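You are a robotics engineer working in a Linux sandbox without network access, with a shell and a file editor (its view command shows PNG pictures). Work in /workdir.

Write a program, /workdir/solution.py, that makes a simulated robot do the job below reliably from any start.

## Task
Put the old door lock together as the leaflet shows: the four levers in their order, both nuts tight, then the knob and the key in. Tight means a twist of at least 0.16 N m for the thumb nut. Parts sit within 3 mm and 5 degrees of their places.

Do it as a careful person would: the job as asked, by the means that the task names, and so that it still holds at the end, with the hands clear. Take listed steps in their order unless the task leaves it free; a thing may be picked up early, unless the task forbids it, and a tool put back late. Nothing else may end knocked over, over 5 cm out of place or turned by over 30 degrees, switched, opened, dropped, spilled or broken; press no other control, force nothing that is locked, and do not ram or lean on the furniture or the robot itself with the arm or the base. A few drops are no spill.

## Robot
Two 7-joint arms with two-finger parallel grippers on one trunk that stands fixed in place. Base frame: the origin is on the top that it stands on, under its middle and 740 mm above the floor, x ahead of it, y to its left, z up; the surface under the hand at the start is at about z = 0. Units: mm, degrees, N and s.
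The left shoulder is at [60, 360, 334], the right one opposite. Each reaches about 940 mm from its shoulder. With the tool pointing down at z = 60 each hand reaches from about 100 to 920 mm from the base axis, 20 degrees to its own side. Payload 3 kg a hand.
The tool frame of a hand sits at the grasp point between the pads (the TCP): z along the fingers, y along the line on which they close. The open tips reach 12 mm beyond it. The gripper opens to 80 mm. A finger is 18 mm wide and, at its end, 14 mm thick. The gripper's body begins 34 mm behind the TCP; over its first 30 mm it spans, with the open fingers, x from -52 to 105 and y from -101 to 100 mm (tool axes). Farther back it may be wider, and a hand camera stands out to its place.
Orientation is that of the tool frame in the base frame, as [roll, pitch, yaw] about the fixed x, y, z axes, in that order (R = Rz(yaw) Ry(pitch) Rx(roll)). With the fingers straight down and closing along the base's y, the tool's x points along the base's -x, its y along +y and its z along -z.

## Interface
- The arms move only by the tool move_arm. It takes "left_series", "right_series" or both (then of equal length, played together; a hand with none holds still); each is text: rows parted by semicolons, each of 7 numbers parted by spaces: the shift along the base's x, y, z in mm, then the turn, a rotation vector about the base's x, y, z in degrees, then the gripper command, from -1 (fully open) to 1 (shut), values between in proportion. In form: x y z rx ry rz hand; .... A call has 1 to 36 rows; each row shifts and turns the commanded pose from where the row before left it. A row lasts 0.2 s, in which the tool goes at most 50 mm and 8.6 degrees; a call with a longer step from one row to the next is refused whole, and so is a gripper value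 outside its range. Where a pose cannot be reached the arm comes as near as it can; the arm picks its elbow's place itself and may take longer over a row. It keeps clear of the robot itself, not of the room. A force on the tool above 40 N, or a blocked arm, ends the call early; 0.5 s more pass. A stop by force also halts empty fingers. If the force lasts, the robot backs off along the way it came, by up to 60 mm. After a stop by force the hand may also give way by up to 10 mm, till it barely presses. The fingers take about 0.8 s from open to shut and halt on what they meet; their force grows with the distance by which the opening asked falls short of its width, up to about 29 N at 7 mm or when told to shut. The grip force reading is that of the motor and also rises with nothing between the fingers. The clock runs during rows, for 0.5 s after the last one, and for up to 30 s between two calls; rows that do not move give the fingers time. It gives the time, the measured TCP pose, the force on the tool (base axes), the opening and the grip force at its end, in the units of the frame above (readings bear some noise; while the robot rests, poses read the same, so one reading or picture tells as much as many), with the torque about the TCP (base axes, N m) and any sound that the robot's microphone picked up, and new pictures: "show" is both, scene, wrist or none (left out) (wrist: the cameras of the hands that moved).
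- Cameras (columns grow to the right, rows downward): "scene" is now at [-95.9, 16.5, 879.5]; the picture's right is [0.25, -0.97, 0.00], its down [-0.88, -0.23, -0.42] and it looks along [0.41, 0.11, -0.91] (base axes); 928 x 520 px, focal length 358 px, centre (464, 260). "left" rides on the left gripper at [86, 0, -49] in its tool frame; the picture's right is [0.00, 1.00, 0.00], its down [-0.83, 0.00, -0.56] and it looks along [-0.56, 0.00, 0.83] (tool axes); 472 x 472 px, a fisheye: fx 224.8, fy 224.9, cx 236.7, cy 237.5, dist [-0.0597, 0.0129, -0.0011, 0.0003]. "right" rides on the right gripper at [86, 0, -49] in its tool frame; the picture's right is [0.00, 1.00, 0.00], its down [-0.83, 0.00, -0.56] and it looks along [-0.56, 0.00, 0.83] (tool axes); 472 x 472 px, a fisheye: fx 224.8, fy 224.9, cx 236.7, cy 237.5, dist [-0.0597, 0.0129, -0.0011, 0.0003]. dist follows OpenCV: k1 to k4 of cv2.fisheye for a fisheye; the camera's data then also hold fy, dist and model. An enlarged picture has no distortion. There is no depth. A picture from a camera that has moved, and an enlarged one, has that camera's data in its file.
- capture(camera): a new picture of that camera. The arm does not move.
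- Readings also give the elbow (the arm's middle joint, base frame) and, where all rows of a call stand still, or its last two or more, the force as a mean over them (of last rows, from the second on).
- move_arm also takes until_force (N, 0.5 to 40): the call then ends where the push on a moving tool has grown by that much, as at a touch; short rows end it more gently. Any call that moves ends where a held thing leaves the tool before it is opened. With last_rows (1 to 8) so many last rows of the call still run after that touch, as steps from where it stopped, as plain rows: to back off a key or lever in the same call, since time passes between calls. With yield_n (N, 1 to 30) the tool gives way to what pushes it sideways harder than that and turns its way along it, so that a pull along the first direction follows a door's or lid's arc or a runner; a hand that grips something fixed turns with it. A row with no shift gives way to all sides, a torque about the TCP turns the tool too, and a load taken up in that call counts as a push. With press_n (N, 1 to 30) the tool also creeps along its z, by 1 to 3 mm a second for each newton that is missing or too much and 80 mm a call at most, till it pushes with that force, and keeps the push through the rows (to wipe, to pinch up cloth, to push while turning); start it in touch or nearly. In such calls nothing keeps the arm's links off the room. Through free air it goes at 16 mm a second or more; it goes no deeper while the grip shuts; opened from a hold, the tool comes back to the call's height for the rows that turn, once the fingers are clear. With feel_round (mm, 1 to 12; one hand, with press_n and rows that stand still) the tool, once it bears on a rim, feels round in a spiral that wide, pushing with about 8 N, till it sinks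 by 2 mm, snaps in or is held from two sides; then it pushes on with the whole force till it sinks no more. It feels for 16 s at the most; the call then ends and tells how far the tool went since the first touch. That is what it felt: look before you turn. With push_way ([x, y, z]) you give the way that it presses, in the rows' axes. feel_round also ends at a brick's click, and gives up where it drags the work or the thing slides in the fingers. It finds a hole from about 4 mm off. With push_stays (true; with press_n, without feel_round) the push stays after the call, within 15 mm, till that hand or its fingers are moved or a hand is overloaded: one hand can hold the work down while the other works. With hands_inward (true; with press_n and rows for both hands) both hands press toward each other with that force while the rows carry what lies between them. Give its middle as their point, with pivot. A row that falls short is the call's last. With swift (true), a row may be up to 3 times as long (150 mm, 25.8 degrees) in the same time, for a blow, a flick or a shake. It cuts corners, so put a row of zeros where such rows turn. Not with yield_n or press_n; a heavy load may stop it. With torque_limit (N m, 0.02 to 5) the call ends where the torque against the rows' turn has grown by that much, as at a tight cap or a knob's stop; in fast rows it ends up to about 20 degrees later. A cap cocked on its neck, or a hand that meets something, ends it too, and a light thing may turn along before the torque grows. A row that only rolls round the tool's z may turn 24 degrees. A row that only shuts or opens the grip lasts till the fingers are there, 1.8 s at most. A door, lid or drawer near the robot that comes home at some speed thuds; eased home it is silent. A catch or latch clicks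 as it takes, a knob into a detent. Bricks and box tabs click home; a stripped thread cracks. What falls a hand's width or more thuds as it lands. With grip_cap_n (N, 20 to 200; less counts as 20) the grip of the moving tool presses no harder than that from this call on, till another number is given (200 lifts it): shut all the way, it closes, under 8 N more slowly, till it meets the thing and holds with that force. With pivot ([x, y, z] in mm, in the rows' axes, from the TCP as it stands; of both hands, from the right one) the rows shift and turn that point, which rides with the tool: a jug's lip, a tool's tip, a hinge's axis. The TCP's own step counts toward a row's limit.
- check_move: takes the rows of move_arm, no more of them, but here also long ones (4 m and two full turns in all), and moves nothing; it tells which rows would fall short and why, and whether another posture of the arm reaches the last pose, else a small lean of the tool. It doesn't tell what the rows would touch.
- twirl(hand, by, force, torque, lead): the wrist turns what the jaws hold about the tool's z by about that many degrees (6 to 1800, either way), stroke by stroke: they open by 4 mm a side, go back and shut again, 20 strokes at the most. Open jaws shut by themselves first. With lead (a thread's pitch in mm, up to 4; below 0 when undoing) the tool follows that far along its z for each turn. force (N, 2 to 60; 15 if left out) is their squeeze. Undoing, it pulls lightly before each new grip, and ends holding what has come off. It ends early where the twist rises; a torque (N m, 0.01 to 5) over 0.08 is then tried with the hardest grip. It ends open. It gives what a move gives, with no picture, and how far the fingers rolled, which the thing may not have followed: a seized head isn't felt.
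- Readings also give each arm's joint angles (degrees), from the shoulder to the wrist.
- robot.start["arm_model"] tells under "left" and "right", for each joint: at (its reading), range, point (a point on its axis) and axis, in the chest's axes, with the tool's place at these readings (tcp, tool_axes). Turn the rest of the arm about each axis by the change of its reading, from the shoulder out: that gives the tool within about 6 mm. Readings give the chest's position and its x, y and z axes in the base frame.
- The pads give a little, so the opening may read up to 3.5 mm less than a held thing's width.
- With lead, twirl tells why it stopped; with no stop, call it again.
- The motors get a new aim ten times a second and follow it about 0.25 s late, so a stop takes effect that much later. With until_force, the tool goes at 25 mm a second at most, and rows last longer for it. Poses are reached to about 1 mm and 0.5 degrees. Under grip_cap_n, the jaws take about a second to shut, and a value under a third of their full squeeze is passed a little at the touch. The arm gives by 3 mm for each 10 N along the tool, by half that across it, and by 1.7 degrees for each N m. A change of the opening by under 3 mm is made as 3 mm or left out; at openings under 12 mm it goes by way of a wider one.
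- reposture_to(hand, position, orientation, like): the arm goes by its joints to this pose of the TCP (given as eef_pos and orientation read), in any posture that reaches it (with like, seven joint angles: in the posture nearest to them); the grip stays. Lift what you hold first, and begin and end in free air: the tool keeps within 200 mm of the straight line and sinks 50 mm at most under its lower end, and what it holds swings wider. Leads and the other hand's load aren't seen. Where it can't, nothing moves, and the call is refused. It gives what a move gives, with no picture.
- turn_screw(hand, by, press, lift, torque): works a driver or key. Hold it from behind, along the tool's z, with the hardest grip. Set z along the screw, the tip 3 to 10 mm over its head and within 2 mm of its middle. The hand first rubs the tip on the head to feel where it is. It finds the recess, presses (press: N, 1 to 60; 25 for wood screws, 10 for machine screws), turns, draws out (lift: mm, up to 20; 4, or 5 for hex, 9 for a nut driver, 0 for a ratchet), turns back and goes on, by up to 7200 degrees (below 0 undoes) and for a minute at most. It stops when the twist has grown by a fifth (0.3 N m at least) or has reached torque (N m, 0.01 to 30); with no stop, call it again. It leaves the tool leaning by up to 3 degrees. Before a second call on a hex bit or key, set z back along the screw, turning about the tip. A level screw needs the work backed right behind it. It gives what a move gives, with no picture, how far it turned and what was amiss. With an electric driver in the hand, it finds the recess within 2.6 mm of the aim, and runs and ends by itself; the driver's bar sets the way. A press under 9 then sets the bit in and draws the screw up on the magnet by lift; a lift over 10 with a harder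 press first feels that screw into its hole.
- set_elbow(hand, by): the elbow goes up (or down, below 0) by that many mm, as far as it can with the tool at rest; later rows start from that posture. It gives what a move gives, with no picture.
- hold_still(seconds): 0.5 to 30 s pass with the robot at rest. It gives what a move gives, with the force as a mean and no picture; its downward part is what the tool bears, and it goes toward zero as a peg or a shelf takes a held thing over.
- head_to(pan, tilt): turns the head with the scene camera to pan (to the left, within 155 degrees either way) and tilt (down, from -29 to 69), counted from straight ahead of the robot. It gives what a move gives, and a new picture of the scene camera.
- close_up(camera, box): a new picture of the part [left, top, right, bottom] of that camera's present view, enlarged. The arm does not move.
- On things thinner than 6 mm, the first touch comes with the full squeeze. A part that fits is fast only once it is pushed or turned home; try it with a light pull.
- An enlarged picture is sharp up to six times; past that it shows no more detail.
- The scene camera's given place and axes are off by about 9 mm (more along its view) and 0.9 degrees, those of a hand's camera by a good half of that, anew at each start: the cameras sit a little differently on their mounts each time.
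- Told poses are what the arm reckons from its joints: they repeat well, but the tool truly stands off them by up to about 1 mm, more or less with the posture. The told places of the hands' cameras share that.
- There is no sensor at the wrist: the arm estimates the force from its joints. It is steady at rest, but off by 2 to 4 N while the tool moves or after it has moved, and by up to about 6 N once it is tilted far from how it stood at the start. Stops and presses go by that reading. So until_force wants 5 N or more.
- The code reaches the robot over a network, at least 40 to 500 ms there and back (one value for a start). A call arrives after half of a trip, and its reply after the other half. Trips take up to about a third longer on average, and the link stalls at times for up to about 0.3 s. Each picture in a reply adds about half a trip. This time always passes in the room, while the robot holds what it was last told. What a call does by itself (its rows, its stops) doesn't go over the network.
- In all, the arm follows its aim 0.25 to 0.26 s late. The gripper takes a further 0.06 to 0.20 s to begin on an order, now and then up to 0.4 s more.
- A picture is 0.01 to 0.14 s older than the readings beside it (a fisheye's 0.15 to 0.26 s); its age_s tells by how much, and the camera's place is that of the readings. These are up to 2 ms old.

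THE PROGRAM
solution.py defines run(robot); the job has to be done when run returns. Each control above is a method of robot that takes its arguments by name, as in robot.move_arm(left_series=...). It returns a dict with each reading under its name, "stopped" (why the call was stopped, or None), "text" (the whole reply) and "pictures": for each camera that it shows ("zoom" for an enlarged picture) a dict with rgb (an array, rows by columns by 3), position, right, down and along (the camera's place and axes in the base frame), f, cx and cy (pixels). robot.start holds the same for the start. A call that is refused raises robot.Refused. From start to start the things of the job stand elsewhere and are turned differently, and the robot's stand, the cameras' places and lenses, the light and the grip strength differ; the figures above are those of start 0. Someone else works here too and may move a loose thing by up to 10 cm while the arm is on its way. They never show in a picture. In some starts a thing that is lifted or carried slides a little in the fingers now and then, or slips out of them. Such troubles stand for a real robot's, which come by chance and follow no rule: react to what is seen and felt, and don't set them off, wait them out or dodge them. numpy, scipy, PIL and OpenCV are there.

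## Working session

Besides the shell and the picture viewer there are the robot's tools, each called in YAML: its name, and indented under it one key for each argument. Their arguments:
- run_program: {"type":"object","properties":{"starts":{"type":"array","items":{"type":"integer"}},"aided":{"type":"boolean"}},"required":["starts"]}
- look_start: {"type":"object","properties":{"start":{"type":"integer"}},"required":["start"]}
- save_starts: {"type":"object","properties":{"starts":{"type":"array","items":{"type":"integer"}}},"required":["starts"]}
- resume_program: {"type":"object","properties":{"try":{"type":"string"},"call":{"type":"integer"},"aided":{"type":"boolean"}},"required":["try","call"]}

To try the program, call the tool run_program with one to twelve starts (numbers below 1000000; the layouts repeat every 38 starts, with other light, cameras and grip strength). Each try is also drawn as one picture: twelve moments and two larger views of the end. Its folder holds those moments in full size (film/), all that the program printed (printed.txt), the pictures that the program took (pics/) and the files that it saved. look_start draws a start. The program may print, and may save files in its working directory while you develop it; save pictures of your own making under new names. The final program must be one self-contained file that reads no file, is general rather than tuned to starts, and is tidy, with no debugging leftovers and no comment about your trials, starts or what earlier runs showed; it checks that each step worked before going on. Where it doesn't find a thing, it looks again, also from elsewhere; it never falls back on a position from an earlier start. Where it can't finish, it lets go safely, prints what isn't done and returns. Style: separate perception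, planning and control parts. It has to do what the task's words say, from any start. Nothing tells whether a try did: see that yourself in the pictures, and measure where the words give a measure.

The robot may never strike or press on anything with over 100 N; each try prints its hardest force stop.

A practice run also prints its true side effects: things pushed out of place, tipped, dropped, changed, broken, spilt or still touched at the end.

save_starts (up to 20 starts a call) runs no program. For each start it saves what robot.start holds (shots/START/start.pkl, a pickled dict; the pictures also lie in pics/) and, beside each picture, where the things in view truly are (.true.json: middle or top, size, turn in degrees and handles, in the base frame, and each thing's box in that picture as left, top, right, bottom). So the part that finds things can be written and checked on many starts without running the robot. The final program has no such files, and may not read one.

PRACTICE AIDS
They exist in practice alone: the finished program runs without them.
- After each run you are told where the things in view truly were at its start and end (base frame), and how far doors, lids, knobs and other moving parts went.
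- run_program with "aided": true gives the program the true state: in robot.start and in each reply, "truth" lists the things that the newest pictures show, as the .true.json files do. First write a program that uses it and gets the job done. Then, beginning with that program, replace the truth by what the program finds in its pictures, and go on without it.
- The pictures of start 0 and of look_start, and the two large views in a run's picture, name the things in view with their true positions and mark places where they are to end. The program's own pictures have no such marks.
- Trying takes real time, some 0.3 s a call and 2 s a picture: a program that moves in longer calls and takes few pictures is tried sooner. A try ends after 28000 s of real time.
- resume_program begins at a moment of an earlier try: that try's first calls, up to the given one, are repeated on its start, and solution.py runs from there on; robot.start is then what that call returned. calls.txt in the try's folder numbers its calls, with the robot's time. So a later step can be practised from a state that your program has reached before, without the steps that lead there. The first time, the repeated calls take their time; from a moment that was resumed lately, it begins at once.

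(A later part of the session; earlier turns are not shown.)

```bash
cd /workdir; cat src/f_ctl.py; sed -n 1,215p src/g_job.py
```

```text
# ---------------------------------------------------------------------------------------------
# Control
# ---------------------------------------------------------------------------------------------

class Slip(Trouble):
    def __init__(self, thing):
        super().__init__(f'the {thing.name} slipped out of the fingers')
        thing.inspected = False


class Body:
    """The robot: its readings, moves, grippers and hand cameras."""
    TOUCH = 6.0

    def __init__(self, robot):
        self.robot, self.state = robot, robot.start
        chest = shift(*self.state['chest position'])
        chest[:3, :3] = Rotation.from_matrix(np.transpose(self.state['chest axes'])).as_matrix()
        self.arms = {hand: Arm(self.state['arm_model'][hand], chest) for hand in HANDS}
        self.cameras = {hand: Camera(hand, self.state['pictures'][hand], self.tool(hand)) for hand in HANDS}
        self.commands = dict.fromkeys(HANDS, -1.0)
        self.loads, self.gaps = {}, {}

    def tool(self, hand):
        pose = shift(*self.state[f'{hand}_eef_pos'])
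        pose[:3, :3] = Rotation.from_euler('xyz', self.state[f'{hand}_orientation'], degrees=True).as_matrix()
        return pose

    def posture(self, hand):
        return np.array(self.state[f'{hand}_joint angles'], float)

    def opening(self, hand):
        return float(self.state[f'{hand}_finger_gap'])

    def call(self, control, **arguments):
        """Calls one of the robot's controls and keeps its readings."""
        try:
            reply = getattr(self.robot, control)(**arguments)
        except self.robot.Refused as refusal:
            raise NoWay(f'{control} was refused: {refusal}') from None
        self.state = {**self.state, **reply}
        for hand, (thing, grip) in list(self.loads.items()):
            thing.pose = self.tool(hand) @ inverse(grip)
            if self.opening(hand) < self.gaps[hand] - max(2.5, 0.25 * self.gaps[hand]):
                del self.loads[hand]
                raise Slip(thing)
        return reply

    def bear(self, hand, thing):
        """Notes that a thing, as it is now, rides with a hand."""
        self.loads[hand] = thing, inverse(thing.pose) @ self.tool(hand)
        self.gaps[hand] = self.opening(hand)

    def rows(self, hand, steps, **options):
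        """Plays rows of shift and turn; tells why they were stopped, if they were."""
        text = ';'.join(' '.join(f'{value:.3f}' for value in (*step, self.commands[hand])) for step in steps)
        return self.call('move_arm', **{f'{hand}_series': text}, **options)['stopped']

    def glide(self, hand, goal, pace=30.0, **options):
        """Moves the tool straight to a pose, by `pace` mm a row; tells why it was stopped, if it was."""
        step = step_between(self.tool(hand), goal)
        count = int(np.clip(np.ceil(max(norm(step[:3]) / pace, norm(step[3:]) / 6)), 1, 36))
        return self.rows(hand, [step / count] * count, **options)

    def feel_to(self, hand, goal, pace=4.5, force=TOUCH):
        """Moves slowly to a pose; tells whether something was touched on the way."""
        return bool(self.glide(hand, goal, pace, until_force=force))

    def feel_round(self, hand, width, force):
        """Searches in a spiral for the hole or pin that a held thing bears beside, and pushes it home."""
        self.rows(hand, [np.zeros(6)] * 3, press_n=force, feel_round=width, push_way=[0, 0, -1])

    def rise(self, hand, by):
        self.glide(hand, shift(z=by) @ self.tool(hand), 15)

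    def settle(self, hand, goal, point, tolerance):
        """Corrects the tool till a point that rides with it is within the tolerance of where it should be."""
        for _ in range(6):
            tool = self.tool(hand)
            miss = carry(goal, point) - carry(tool, point)
            if norm(miss * [1, 1, 0.4]) < tolerance and turn_between(tool, goal) < 0.7:
                break
            if turn_between(tool, goal) >= 0.7:
                self.glide(hand, goal, 3)
            else:
                self.glide(hand, shift(*miss) @ tool, 3)

    def swing(self, hand, tool, posture):
        """Moves an arm by its joints; where the robot refuses that, the tool goes the same way in rows."""
        angles = Rotation.from_matrix(tool[:3, :3]).as_euler('xyz', degrees=True)
        try:
            stopped = self.call('reposture_to', hand=hand, position=tool[:3, 3].tolist(), orientation=angles.tolist(),
                                like=posture.tolist())['stopped']
        except NoWay:
            way = [self.tool(hand), *self.arms[hand].chain(np.linspace(self.posture(hand), posture, 31)[1:-1])[0], tool]
            stopped = self.rows(hand, [step_between(*pair) for pair in zip(way, way[1:])])
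        if stopped or norm(self.tool(hand)[:3, 3] - tool[:3, 3]) > 8:
            raise NoWay(f'the {hand} arm did not get through')

    def set_opening(self, hand, opening):
        command = float(np.clip(1 - 2 * opening / FULL_OPENING, -1, 1))
        if command != self.commands[hand]:
            self.commands[hand] = command
            self.rows(hand, [np.zeros(6)])

    def look(self, hand, points, margin):
        """An enlarged picture of some points."""
        camera, tool = self.cameras[hand], self.tool(hand)
        reply = self.call('close_up', camera=hand, box=camera.box(tool, np.atleast_2d(points), margin))
        return View(reply['pictures']['zoom'], camera, tool, self.opening(hand))


class Lookout:
    """Brings the hands and their cameras about and keeps the scene up to date."""
    STATIONS = ((300, 570, 450), (320, 170, 450)), ((480, 650, 430), (470, 370, 480), (180, 90, 420))

    def __init__(self, body, scene, planner):
        self.body, self.scene, self.planner = body, scene, planner

    def travel(self, hand, tool, posture):
        """Brings a hand to a pose in free air, in about that posture."""
        if other_hand(hand) not in self.body.loads:
            self.park(other_hand(hand))
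        try:
            self._follow_route(hand, tool, self.body.arms[hand].solve(tool[None], posture)[0][0])
        except NoWay:
            self.planner.barred[hand].append(tool)
            raise

    def park(self, hand):
        tool, posture = self.planner.parks[hand]
        if norm(self.body.tool(hand)[:3, 3] - tool[:3, 3]) > 10:
            self._follow_route(hand, tool, posture)

    def _follow_route(self, hand, tool, posture):
        for stop in self.planner.route(hand, posture)[:-1]:
            self.body.swing(hand, self.body.arms[hand].chain(stop)[0][0], stop)
        self.body.swing(hand, tool, posture)

    def survey(self, stations):
        """Views of the table from stations (x, how far aside, z), with each hand on its own side."""
        views = []
        for hand, station in itertools.product(HANDS, stations):
            self.travel(hand, *self.planner.station(hand, *station))
            x, y = station[0], self.body.tool(hand)[1, 3]
            views.append(self.body.look(hand, raised(rectangle(x - 380, x + 400, y - 500, y + 500), 0), 0))
            for x0, y0 in itertools.product((x - 350, x + 10), (y - 400, y - 20)):
                views.append(self.body.look(hand, raised(rectangle(x0, x0 + 400, y0, y0 + 420), 0), 0))
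        return views

    def views_of(self, point, reach, distance, slants, earlier=(), **options):
        """Views of all within reach of a point, each from another side."""
        views = []
        for slant in slants:
            for _ in range(4):
                with contextlib.suppress(NoWay):
                    hand, tool, posture = self.planner.viewpoint(point, distance, [*earlier, *views], slant, **options)
                    self.travel(hand, tool, posture)
                    views.append(self.body.look(hand, point, reach))
                    break
        return views

    def explore(self):
        """Finds the table, the leaflet and the case, corrects the cameras, and looks for all the rest."""
        scene, views = self.scene, []
        for hand in HANDS:
            self.body.rise(hand, max(420 - self.body.tool(hand)[2, 3], 0))
        for stations in self.STATIONS:
            if scene['leaflet'].pose is None or scene['case'].pose is None:
                views += self.survey(stations)
                scene.table = table_extent(views, [scene['robot']])
                if self.discover(scene['leaflet'], views, scene.table):
                    self.discover(scene['case'], views, scene.table)
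        if scene['case'].pose is None:
            raise Trouble('the leaflet or the lock case is not found')
        scene.calibrate([view for hand in HANDS for view in self.views_of(
            scene['case'].middle, 105, 250, (10, 35, 35, 35, 25), hands=[hand], turned=True)])
        mark('calibrated')  #dev
        for thing in [scene['leaflet']] + scene.missing():
            self.discover(thing, views, scene.table)
        mark('explored')  #dev

    def discover(self, thing, views, area):
        """Searches the views for a thing and looks closely at the likely places; tells whether it is found."""
        tried = []
        for found in self.scene.candidates(thing, views, area):
            for score, pose in sorted(found, key=lambda item: -item[0])[:3]:
                middle = carry(pose, thing.shape.middle)
                log('candidate', thing.name, score, pose)  #dev
                if score > LIKELY and all(norm(middle - place) > 25 for place in tried):
                    tried.append(middle)
                    self.scene.put(thing, pose)
                    if not thing.kind.loose or self.inspect(thing):
                        return True
        thing.pose = None
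        return False

    def inspect(self, thing):
        """Looks closely at a thing from two sides; tells whether it is there."""
        reach = thing.shape.radius + 18
        views = self.views_of(thing.middle, reach, max(220, 2 * reach), (20, 30))
        thing.inspected = bool(views) and self.scene.refine(thing, views) > SEEN
        return thing.inspected

    def locate(self, thing):
        """Makes sure where a thing is: near its last place, or anywhere; tells whether it is found."""
        if thing.pose is not None:
            if thing.inspected or (thing.corners[:, 2].min() < 45 and self.inspect(thing)):
                return True
            place, thing.pose = thing.middle * [1, 1, 0], None
            if self.discover(thing, self.views_of(place, 170, 330, (10, 25)), area_round(place, 190)):
                return True
        return any(self.discover(thing, self.survey(stations), self.scene.table) for stations in self.STATIONS)

    def confirm(self, hand, thing):
        """Checks from where a hand is that a thing has not moved by much, and notes just where it is."""
        view = self.body.look(hand, thing.corners, 10)
        pose = self.scene.track(thing, [view], shift(*thing.middle), (3, 3, 1.2, 2, 2, 4), ((4, 4, 0, 0, 0, 5), 0.8))
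        thing.inspected = pose is not None and np.max(norm(carry(pose, thing.shape.corners) - thing.corners)) < 6
        if thing.inspected:
            thing.pose = pose
        return thing.inspected

    def regard(self, hand, views=None):
        """Measures how a held thing sits in the fingers."""
        thing = self.body.loads[hand][0]
        views = views or [self.body.look(hand, thing.corners, 8)]
        pose = self.scene.track(thing, views, self.body.tool(hand), (2, 1, 2, 2, 6, 4), ((2, 0, 2, 0, 5, 3), 0.6),
                                ((8, 0, 8, 0, 20, 10), 1.6), ((16, 0, 16, 0, 70, 0), 4.0))
        if pose is None:
            raise Trouble(f'the {thing.name} is not seen in the fingers')
        thing.pose = self.scene.right_way_round(thing, pose, views)
        self.body.bear(hand, thing)

    def sight_lock(self, views):
        """Measures where the lock is as this hand sees it, in the posture that it has now."""
        part = self.scene['cover' if self.scene['cover'] in self.scene.lock else 'case']
        pose = self.scene.track(part, views, shift(*part.middle), (2, 2, 1.2, 0.3, 0.3, 0.6),
                                ((2, 2, 0, 0, 0, 0), 0.6), ((8, 8, 0, 0, 0, 3), 1.8))
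        if pose is None:
            raise Trouble(f'the lock {part.name} is not seen where it should be')
        self.scene.put(part, pose)

    def place_is_free(self, hand, thing, pose):
        """Whether bare wood shows where a held thing is to be laid."""
        spots = carry(pose, thinned(thing.shape.cloud, 60))[:, None] * [1, 1, 0] + lattice((-15, 15), (-15, 15), [0])
        spots = spots.reshape(-1, 3)
        view = self.body.look(hand, spots, 10)
        spots = spots[view.shows(spots, [thing])]
        odd = spots[view.look_up(view.colours['wood'], view.project(spots)[0]) < 0.2]
        log('place', len(odd), len(spots))  #dev
        if len(odd) > 0.08 * len(spots):
            self.scene.cluttered = np.concatenate([self.scene.cluttered, odd])
        return len(odd) <= 0.08 * len(spots)


class Handler:
    """Takes things, hands them over, lays them down and lets go of them."""

    def __init__(self, lookout):
        self.lookout, self.body, self.scene, self.planner = lookout, lookout.body, lookout.scene, lookout.planner

    def take(self, thing, hold, spare):
        """Grips a thing by a hold, having looked at it twice on the way in."""
        hand, opening = hold.hand, np.clip(hold.width + 2 * spare, 12, FULL_OPENING)
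        self.lookout.travel(hand, thing.pose @ hold.grip @ shift(z=-STANDOFF), hold.posture)
        self.body.set_opening(hand, opening)
        for gap in (22, 0):
            if not self.lookout.confirm(hand, thing):
                raise Trouble(f'the {thing.name} is no longer where it was')
            goal = thing.pose @ hold.grip @ shift(z=-gap)
            if not gap:
                self.body.settle(hand, goal @ shift(z=-20), np.zeros(3), 0.5)
            touched = self.body.feel_to(hand, goal, 4.5 if gap else 2.5)
            log('approach', gap, touched, step_between(goal, self.body.tool(hand)))  #dev
            if norm(self.body.tool(hand)[:3, 3] - goal[:3, 3]) > 2.5:
                thing.inspected = False
                raise Trouble(f'the fingers met something on their way to the {thing.name}')
        if not touched and is_shallow(thing, hold):
            self.body.feel_to(hand, shift(z=-2.5) @ goal, 0.8, 5)
            log('deeper', step_between(goal, self.body.tool(hand)))  #dev
        self.body.set_opening(hand, 0)
        thing.inspected = False
        log('gap', self.body.opening(hand), hold.width)  #dev
        if not max(hold.width - 4.5, 0.8) < self.body.opening(hand) < hold.width + 2:
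            self.body.set_opening(hand, opening)
            raise Trouble(f'the fingers did not close on the {thing.name} as they should')
        for neighbour in self.scene.neighbours(thing, 4):
            neighbour.inspected = False
        thing.pose = self.body.tool(hand) @ inverse(hold.grip)
        self.body.bear(hand, thing)

    def lift(self, hand):
        thing = self.body.loads[hand][0]
        self.body.rise(hand, np.clip(self.scene.ceiling - thing.corners[:, 2].min(), 30, STANDOFF))
        self.lookout.regard(hand)

    def hold(self, hand):
        """The hold that a hand has now."""
        return Hold(hand, self.body.loads[hand][1], self.body.opening(hand) + 1, 0.0)

    def release(self, hand, spare):
        thing = self.body.loads.pop(hand)[0]
        self.body.set_opening(hand, np.clip(self.body.opening(hand) + 1 + 2 * spare, 12, FULL_OPENING))
        return thing

    def hand_over(self, give, take):
        thing = self.body.loads[give.hand][0]
        self.lookout.travel(give.hand, give.pose @ give.grip, give.posture)
        self.lookout.regard(give.hand)
        self.take(thing, take, TABLE_SPARE)
        self.release(give.hand, 2 * TABLE_SPARE)
        self.body.glide(give.hand, self.body.tool(give.hand) @ shift(z=-STANDOFF), 15)
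        self.lookout.park(give.hand)
        self.lookout.regard(take.hand)

    def lay_down(self, hold):
        """Lays a held thing on the table; tells whether it did, or found the place taken."""
        hand, thing = hold.hand, self.body.loads[hold.hand][0]
        self.lookout.travel(hand, shift(z=STANDOFF) @ hold.pose @ hold.grip, hold.posture)
        if not self.lookout.place_is_free(hand, thing, hold.pose):
            return False
        with contextlib.suppress(Trouble):
            self.lookout.regard(hand)
        if hand in self.body.loads:
            self.body.feel_to(hand, shift(z=3) @ hold.pose @ self.body.loads[hand][1])
            self.set_down(hand, 11)
```

```bash
cd /workdir; sed -n '216,$p' src/g_job.py; cat src/d2_scene.py
```

```text
        return True

    def set_down(self, hand, depth):
        """Lowers a held thing till it touches something, lets go and draws back."""
        touched = self.body.feel_to(hand, shift(z=-depth) @ self.body.tool(hand), 1.5, 5)
        log('set down', touched, self.body.loads[hand][0].pose)  #dev
        self.release(hand, TABLE_SPARE).inspected = False
        self.body.rise(hand, STANDOFF)

    def recover(self):
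        """Frees the hands after something went wrong: what they hold is laid down, and they draw back."""
        for hand in HANDS:
            with contextlib.suppress(Trouble):
                if hand not in self.body.loads and self.body.commands[hand] == 1:
                    self.body.set_opening(hand, max(self.body.gaps.get(hand, 0) + 4, 12))
                if self.body.tool(hand)[2, 3] < 110:
                    self.body.rise(hand, min(120 - self.body.tool(hand)[2, 3], STANDOFF))
                elif len(self.body.loads) == 1 and hand not in self.body.loads:
                    self.body.glide(hand, self.body.tool(hand) @ shift(z=-30))
        for hand, (thing, _) in list(self.body.loads.items()):
            with contextlib.suppress(Trouble):
                for _ in range(3):
                    if self.lay_down(self.planner.plan(thing, [self.hold(hand)], least=-2).hold):
                        break
            while hand in self.body.loads:
                with contextlib.suppress(Slip):
                    if self.body.feel_to(hand, shift(z=-100) @ self.body.tool(hand)) or thing.corners[:, 2].min() < 5:
                        self.set_down(hand, 1)


# ---------------------------------------------------------------------------------------------
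# The job
# ---------------------------------------------------------------------------------------------

# A step of the leaflet. seat: the part's pose on its base; entry: how high over the seat it first meets the lock;
# drop: how high over the seat it is let go; focus: its points that have to meet the lock, the main one first.
Step = namedtuple('Step', 'name base seat entry drop focus')

STEPS = (
    Step('dead bolt', 'case', shift(-38, PIVOT[1], FLOOR), 18, 0, [(38, 0, 0), (-40, 0, 0)]),
    *(Step(f'{material} lever', 'case', shift(-19, PIVOT[1], FLOOR + BOLT_PLATE + k * LEVER_PLATE),
           14.4 - k * LEVER_PLATE, max(5.8 - k * LEVER_PLATE, 3), [(19, 0, 0), (-20, 0, 0)])
      for k, (material, _) in enumerate(LEVERS)),
    Step('follower', 'case', shift(*KNOB_WAY, FLOOR), 3.4, 0, [(0, 0, 0), (0, 15, 10), (0, -15, 10)]),
    Step('latch', 'case', shift(-16.5, LATCH_WAY, FLOOR), 18, 0, [(-20, 0, 0), (-60, 0, 0), (60, 0, 0)]),
    Step('cover', 'case', shift(z=RIM), STUD_TOP - RIM, 0, [(0, 0, 0), *raised(np.array(STUDS), 0)]),
    *(Step(f'{which} nut', 'case', shift(*stud, COVER_TOP), STUD_TOP - COVER_TOP, 0, [(0, 0, 0), (0, 0, 15)])
      for which, stud in zip(('first', 'second'), STUDS)),
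    Step('knob', 'follower', shift(z=5.5), 14.8, 0, [(0, 0, 0), (0, 0, 20)]),
    Step('key', 'cover', shift(*KEY_WAY, FLOOR - RIM), 21, 0, [(0, 0, 0), (-12, 0, 19)]),
)


class Job:
    def __init__(self, robot):
        self.body = Body(robot)
        self.scene = Scene([arm.shoulder for arm in self.body.arms.values()])
        self.planner = Planner(self.body, self.scene)
        self.lookout = Lookout(self.body, self.scene, self.planner)
        self.handler = Handler(self.lookout)
        self.to_do = list(STEPS)
        watch(self)  #dev

    def run(self):
        try:
            self.lookout.explore()
            while self.to_do:
                mark(self.to_do[0].name)  #dev
                self.do(self.to_do[0])
                self.to_do.pop(0)
        except Trouble as trouble:
            print(f'Stopped, because {trouble}. Not done: {", ".join(step.name for step in self.to_do)}.')
        self.handler.recover()
        for hand in HANDS:
            with contextlib.suppress(Trouble):
                self.lookout.park(hand)

    def do(self, step):
        """Brings a part to its seat, trying again where something goes wrong."""
        thing, reason = self.scene[step.name], 'it could not be gripped as needed'
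        for _ in range(10):
            try:
                self.find(thing)
                seated = self.lies_within(step, 6, 8) and self.check(step)
                if seated or ((hand := self.move(thing, step)) and self.check(step, hand)):
                    self.scene.lock.append(thing)
                    return
            except Lost:
                raise
            except Trouble as trouble:
                log('TROUBLE', trouble)  #dev
                reason = trouble
                self.handler.recover()
        raise Trouble(f'the {thing.name} does not come to its place ({reason})')

    def find(self, thing):
        """Locates a thing; if it does not show, things that lie on others are laid aside first."""
        while not self.lookout.locate(thing):
            on_top = [other for other in self.scene.others(*self.scene.lock)
                      if other.name in ('dead bolt', 'latch', 'cover') and other.corners[:, 2].max() > 26]
            if not on_top:
                raise Lost(f'the {thing.name} is not found')
            self.find(on_top[0])
            self.move(on_top[0])

    def seats(self, step):
        """The poses in which a part counts as in its place."""
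        return self.scene[step.base].pose @ step.seat @ self.scene[step.name].kind.twins

    def seat(self, step):
        """The one of these poses that is turned most nearly as the part is."""
        seats = self.seats(step)
        return seats[turn_between(seats, self.scene[step.name].pose).argmin()]

    def lies_within(self, step, distance, angle):
        """Whether a part is thought to be that near to its seat."""
        thing, seat = self.scene[step.name], self.seat(step)
        miss = step_between(seat @ shift(*thing.shape.middle), thing.pose @ shift(*thing.shape.middle))
        log('sits?', step.name, miss)  #dev
        return norm(miss[:3]) < distance and norm(miss[3:5] if 'nut' in step.name else miss[3:]) < angle

    def move(self, thing, step=None):
        """Takes a thing and brings it to its seat, or else a step nearer to it; with no step it is laid aside.
        Gives the hand, if it let go of the thing at its seat."""
        seats = shift(z=step.drop) @ self.seats(step) if step else None
        slant = 4 if 'nut' in thing.name else 50
        takes, spare = self.planner.takes(thing)
        in_the_way = self.scene.burdens(thing) or ([] if takes else self.scene.neighbours(thing, 60))
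        if in_the_way and (step or self.scene.burdens(thing)):
            log('in the way', in_the_way[0].name)  #dev
            self.find(in_the_way[0])
            self.move(in_the_way[0])
            return None
        if not takes:
            raise Trouble(f'there is no way to grip the {thing.name}')
        plan = self.planner.plan(thing, takes, seats, slant)
        hold = plan.hold.before
        log('plan', thing.name, plan.where, hold.hand, hold.grip, hold.cost, plan.hold.cost, hold.posture, plan.hold.posture)  #dev
        self.handler.take(thing, hold, spare)
        self.handler.lift(hand := hold.hand)
        for _ in range(4):
            plan = self.planner.plan(thing, [self.handler.hold(hand)], seats, slant + 3, least=-1)
            log('then', plan.where, plan.hold.grip, plan.hold.pose)  #dev
            if plan.where == 'seat':
                self.insert(step, plan.hold)
                return hand
            if plan.where == 'hand':
                self.handler.hand_over(plan.hold, plan.then)
                hand = plan.then.hand
            elif self.handler.lay_down(plan.hold):
                return None
        raise Trouble(f'there is no place for the {thing.name}')

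    def pictures(self, step, hand):
        """A view of a part and the whole lock, and a close one of where they meet."""
        thing, focus = self.scene[step.name], np.array(step.focus, float)
        meeting = np.concatenate([carry(thing.pose, focus), carry(shift(z=step.entry) @ self.seat(step), focus[:1])])
        return [self.body.look(hand, np.concatenate([thing.corners, self.scene['case'].corners]), 4),
                self.body.look(hand, meeting, 16)]

    def aim(self, step, hand):
        """The tool pose that brings a held part to its seat, by what the hand's camera sees now."""
        views = self.pictures(step, hand)
        self.lookout.sight_lock(views)
        self.lookout.regard(hand, views)
        if step.base == 'follower':
            follower = self.scene['follower']
            follower.pose = fit(self.scene.socket, follower.pose, views[1:], [self.scene[step.name]],
                                (0.6, 0.6, 0.2, 0.1, 0.1, 3), 0.8)
        thing, grip = self.body.loads[hand]
        seat = self.seat(step)
        if 'nut' in step.name:
            seat = seat @ yaw(heading(inverse(seat) @ thing.pose))
        return seat @ grip

    def insert(self, step, hold):
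        """Lowers a held part into its seat and lets go."""
        hand, thing, body = hold.hand, self.scene[step.name], self.body
        self.lookout.travel(hand, shift(z=STANDOFF) @ hold.pose @ hold.grip, hold.posture)
        body.feel_to(hand, shift(z=step.entry + 9) @ self.aim(step, hand))
        for _ in range(5):
            goal = self.aim(step, hand)
            point = carry(inverse(body.loads[hand][1]), np.array(step.focus[0], float))
            log('aim', step_between(body.tool(hand), goal), 'grip', body.loads[hand][1])  #dev
            body.settle(hand, shift(z=step.entry + 2.5) @ goal, point, 0.3)
            log('settled', step_between(body.tool(hand), goal))  #dev
            mark('hover ' + step.name)  #dev
            if self.screw_on(step, hand, goal) if 'nut' in step.name else self.press_home(step, hand, goal):
                break
            body.rise(hand, goal[2, 3] + step.entry + 9 - body.tool(hand)[2, 3])
        else:
            raise Trouble(f'the {thing.name} does not go in')
        if hand in body.loads:
            self.handler.release(hand, SEAT_SPARE)
        thing.pose = self.seat(step)
        body.rise(hand, 45)

    def press_home(self, step, hand, goal):
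        """Feels the held part down to its seat; tells whether it got there."""
        def is_home():
            return self.body.tool(hand)[2, 3] - goal[2, 3] < min(2 * step.drop, step.drop + 1.5) + 1.3

        self.body.feel_to(hand, shift(z=step.drop - 0.8) @ goal, 1.5)
        log('press', step_between(goal, self.body.tool(hand)), self.body.state[hand + '_contact_force'])  #dev
        if not is_home():
            self.body.feel_round(hand, 3, 8)
            log('felt', step_between(goal, self.body.tool(hand)), self.body.state[hand + '_contact_force'])  #dev
        return is_home()

    def screw_on(self, step, hand, goal):
        raise Lost('nuts are not written yet')

    def is_seated(self, step, hand):
        """Whether a hand's camera shows a part in its place."""
        thing, believed = self.scene[step.name], self.scene[step.name].pose
        views = self.pictures(step, hand)
        if thing is not self.scene['cover']:
            self.lookout.sight_lock(views)
        seat = thing.pose = self.seat(step)
        pose = self.scene.track(thing, views, shift(*thing.middle), (1.5, 1.5, 1.5, 3, 3, 3), ((2, 2, 3, 0, 0, 3), 0.8))
        thing.pose = believed if pose is None else pose
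        return pose is not None and self.lies_within(step, 2.4, 4)

    def check(self, step, hand=None):
        """Whether a part sits in its place, seen by the hand that brought it or else from other sides."""
        if hand and self.is_seated(step, hand):
            return True
        thing, views = self.scene[step.name], []
        for slant in (20, 30):
            views += self.lookout.views_of(thing.middle, 60, 230, [slant], views)
            if views and self.is_seated(step, views[-1].camera.hand):
                return True
        thing.inspected = False
        return False


def run(robot):
    Job(robot).run()
SURE, SEEN, LIKELY = 0.7, 0.5, 0.35
LEVERS = (('brass', -20), ('steel', -18), ('copper', -16), ('black', -14))


def area_round(point, reach):
    return point[0] - reach, point[0] + reach, point[1] - reach, point[1] + reach


def best_of(found):
    return max(found, key=lambda item: item[0], default=(0.0, None))


class Scene:
    """The things on the table, in the order in which they are looked for, and where they are."""

    def __init__(self, shoulders):
        nut = nut_kind()
        kinds = {'robot': trunk_kind(shoulders), 'leaflet': leaflet_kind(), 'case': case_kind(), 'jig': jig_kind(),
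                 'cover': cover_kind(), 'knob': knob_kind(), 'dead bolt': dead_bolt_kind(), 'latch': latch_kind(),
                 **{f'{material} lever': lever_kind(material, gate) for material, gate in LEVERS},
                 'board': board_kind(), 'follower': follower_kind(), 'first nut': nut, 'second nut': nut,
                 'key block': key_block_kind(), 'key': key_kind()}
        self.things = {name: Thing(name, kind) for name, kind in kinds.items()}
        self['robot'].pose = np.eye(4)
        self.lock = [self['case'], self['jig']]
        self.socket = socket_shape()
        self.table = None
        self.cluttered = np.zeros((0, 3))

    def __getitem__(self, name):
        return self.things[name]

    def others(self, *without):
        return [thing for thing in self.things.values() if thing.pose is not None and thing not in without]

    def missing(self):
        return [thing for thing in self.things.values() if thing.pose is None]

    @property
    def ceiling(self):
        """The height under which a hand may meet something that is not known."""
        return max([70] + [thing.shape.corners[:, 2].max() + 20 for thing in self.missing()])

    def put(self, thing, pose):
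        """Notes where a thing is; all that belongs to the lock goes with any of its parts."""
        if thing in self.lock:
            for part in set(self.lock) - {thing}:
                part.pose = pose if part.pose is None else pose @ inverse(thing.pose) @ part.pose
        thing.pose = pose

    def neighbours(self, thing, reach):
        """The loose things within reach of a thing, the nearest first."""
        tree = cKDTree(carry(thing.pose, thing.shape.cloud))
        gaps = {other: tree.query(carry(other.pose, thinned(other.shape.cloud, 400)))[0].min()
                for other in self.others(thing, *self.lock) if other.kind.loose}
        return sorted((other for other in gaps if gaps[other] < reach), key=gaps.get)

    def burdens(self, thing):
        """The loose things that lie on a thing."""
        def over(upper, lower):
            above = carry(lower.pose, thinned(lower.shape.skin, 400))[:, None] + np.arange(3, 40, 2)[:, None] * Z
            return np.sum(upper.shape.distance(carry(inverse(upper.pose), above)).min(1) < 0)
        return [other for other in self.neighbours(thing, 25) if over(other, thing) > over(thing, other) + 1]

    def candidates(self, thing, views, area):
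        """Poses that a thing may have according to the views, as (belief, pose): the usual ones first."""
        kind, others = thing.kind, self.others(thing, self['jig'] if thing is self['case'] else None)
        if thing is self['leaflet']:
            yield [find_leaflet(views[::max(len(views) // 4, 1)], area, others)]
            return
        if thing is self['key'] and self['key block'].pose is not None:
            steps = lattice(*[(-2, 0, 2)] * 3, [0], [0], (-10, 0, 10))
            yield [best_fit(kind.shape, stand, views, others, stand, (2, 2, 2, 2, 2, 6), steps, 1.0)
                   for stand in self['key block'].pose @ np.array([yaw(0), yaw(180)]) @ KEY_IN_BLOCK]
        yield search(kind, views, others, area, kind.rests[:1], 5)
        if len(kind.rests) > 1 or kind.leans:
            yield [(0.93 * score, pose) for score, pose in search(kind, views, others, area, kind.rests[1:] + kind.leans, 6)]

    def refine(self, thing, views):
        """Fits a thing to close views of it, trying all ways in which it can lie there; gives the belief."""
        shape, span = thing.shape, (-6, -3, 0, 3, 6)
        found = [best_fit(shape, thing.pose, views, self.others(thing), shift(*thing.middle), thing.kind.slack,
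                          lattice(span, span, span, [0], [0], span), 1.2)]
        if thing.kind.loose:
            found += itertools.chain(*self.candidates(thing, views, area_round(thing.middle, shape.radius + 20)))
        score, pose = best_of(found)
        log('refine', thing.name, score, pose, np.array(sorted(s for s, _ in found)[::-1][:6]))  #dev
        if score > SEEN:
            thing.pose = pose
        return score

    def track(self, thing, views, frame, slack, *rounds):
        """Fits a thing near where it is thought to be, in rounds (spans in the frame's axes, blur) that
        look ever wider till it is clearly seen. Gives the pose, or None."""
        others, found = self.others(thing, self['jig'] if thing is self['case'] else None), []
        for spans, blur in rounds:
            steps = lattice(*[np.linspace(-span, span, 5) if span else [0] for span in spans])
            found.append(best_fit(thing.shape, thing.pose, views, others, frame, slack, steps, blur))
            log('track', thing.name, found[-1][0], step_between(thing.pose @ shift(*thing.shape.middle), found[-1][1] @ shift(*thing.shape.middle)))  #dev
            if found[-1][0] > SURE:
                break
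        score, pose = best_of(found)
        return pose if score > SEEN - 0.1 else None

    def right_way_round(self, thing, pose, views):
        """Tells the key's bit from its back, which look the same while it stands in its block."""
        poses = [pose, pose @ yaw(180)] if thing is self['key'] else [pose]
        return max(poses, key=lambda pose: belief(thing.shape, pose, views, self.others(thing)))

    def calibrate(self, views):
        """Corrects the cameras by views of the case from all sides."""
        case, cameras = self['case'], list(dict.fromkeys(view.camera for view in views))
        for reach, blur in ((18, 1.8), (5, 0.8), (2.5, 0.5)):
            span = np.linspace(-reach, reach, 11)
            steps = lattice(span, span, span[2::3], [0], [0], span[4:7] / 2)
            fits = [(view, *best_fit(case.shape, case.pose, [view], [], shift(*case.middle),
                                     (6, 6, 6, 1.5, 1.5, 2), steps, blur)) for view in views]
            sightings = [(view, pose) for view, score, pose in fits if score > LIKELY + 0.1]
            if any(sum(view.camera is camera for view, _ in sightings) < 3 for camera in cameras):
                raise Trouble('the case is not seen well enough to correct the cameras')
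            level = shift(*case.pose[:2, 3], JIG_HEIGHT) @ yaw(heading(case.pose))
            self.put(case, calibrate(cameras, sightings, level))
        log('cal', np.array([score for _, score, _ in fits]), case.pose, *[c.correction for c in cameras])  #dev
```

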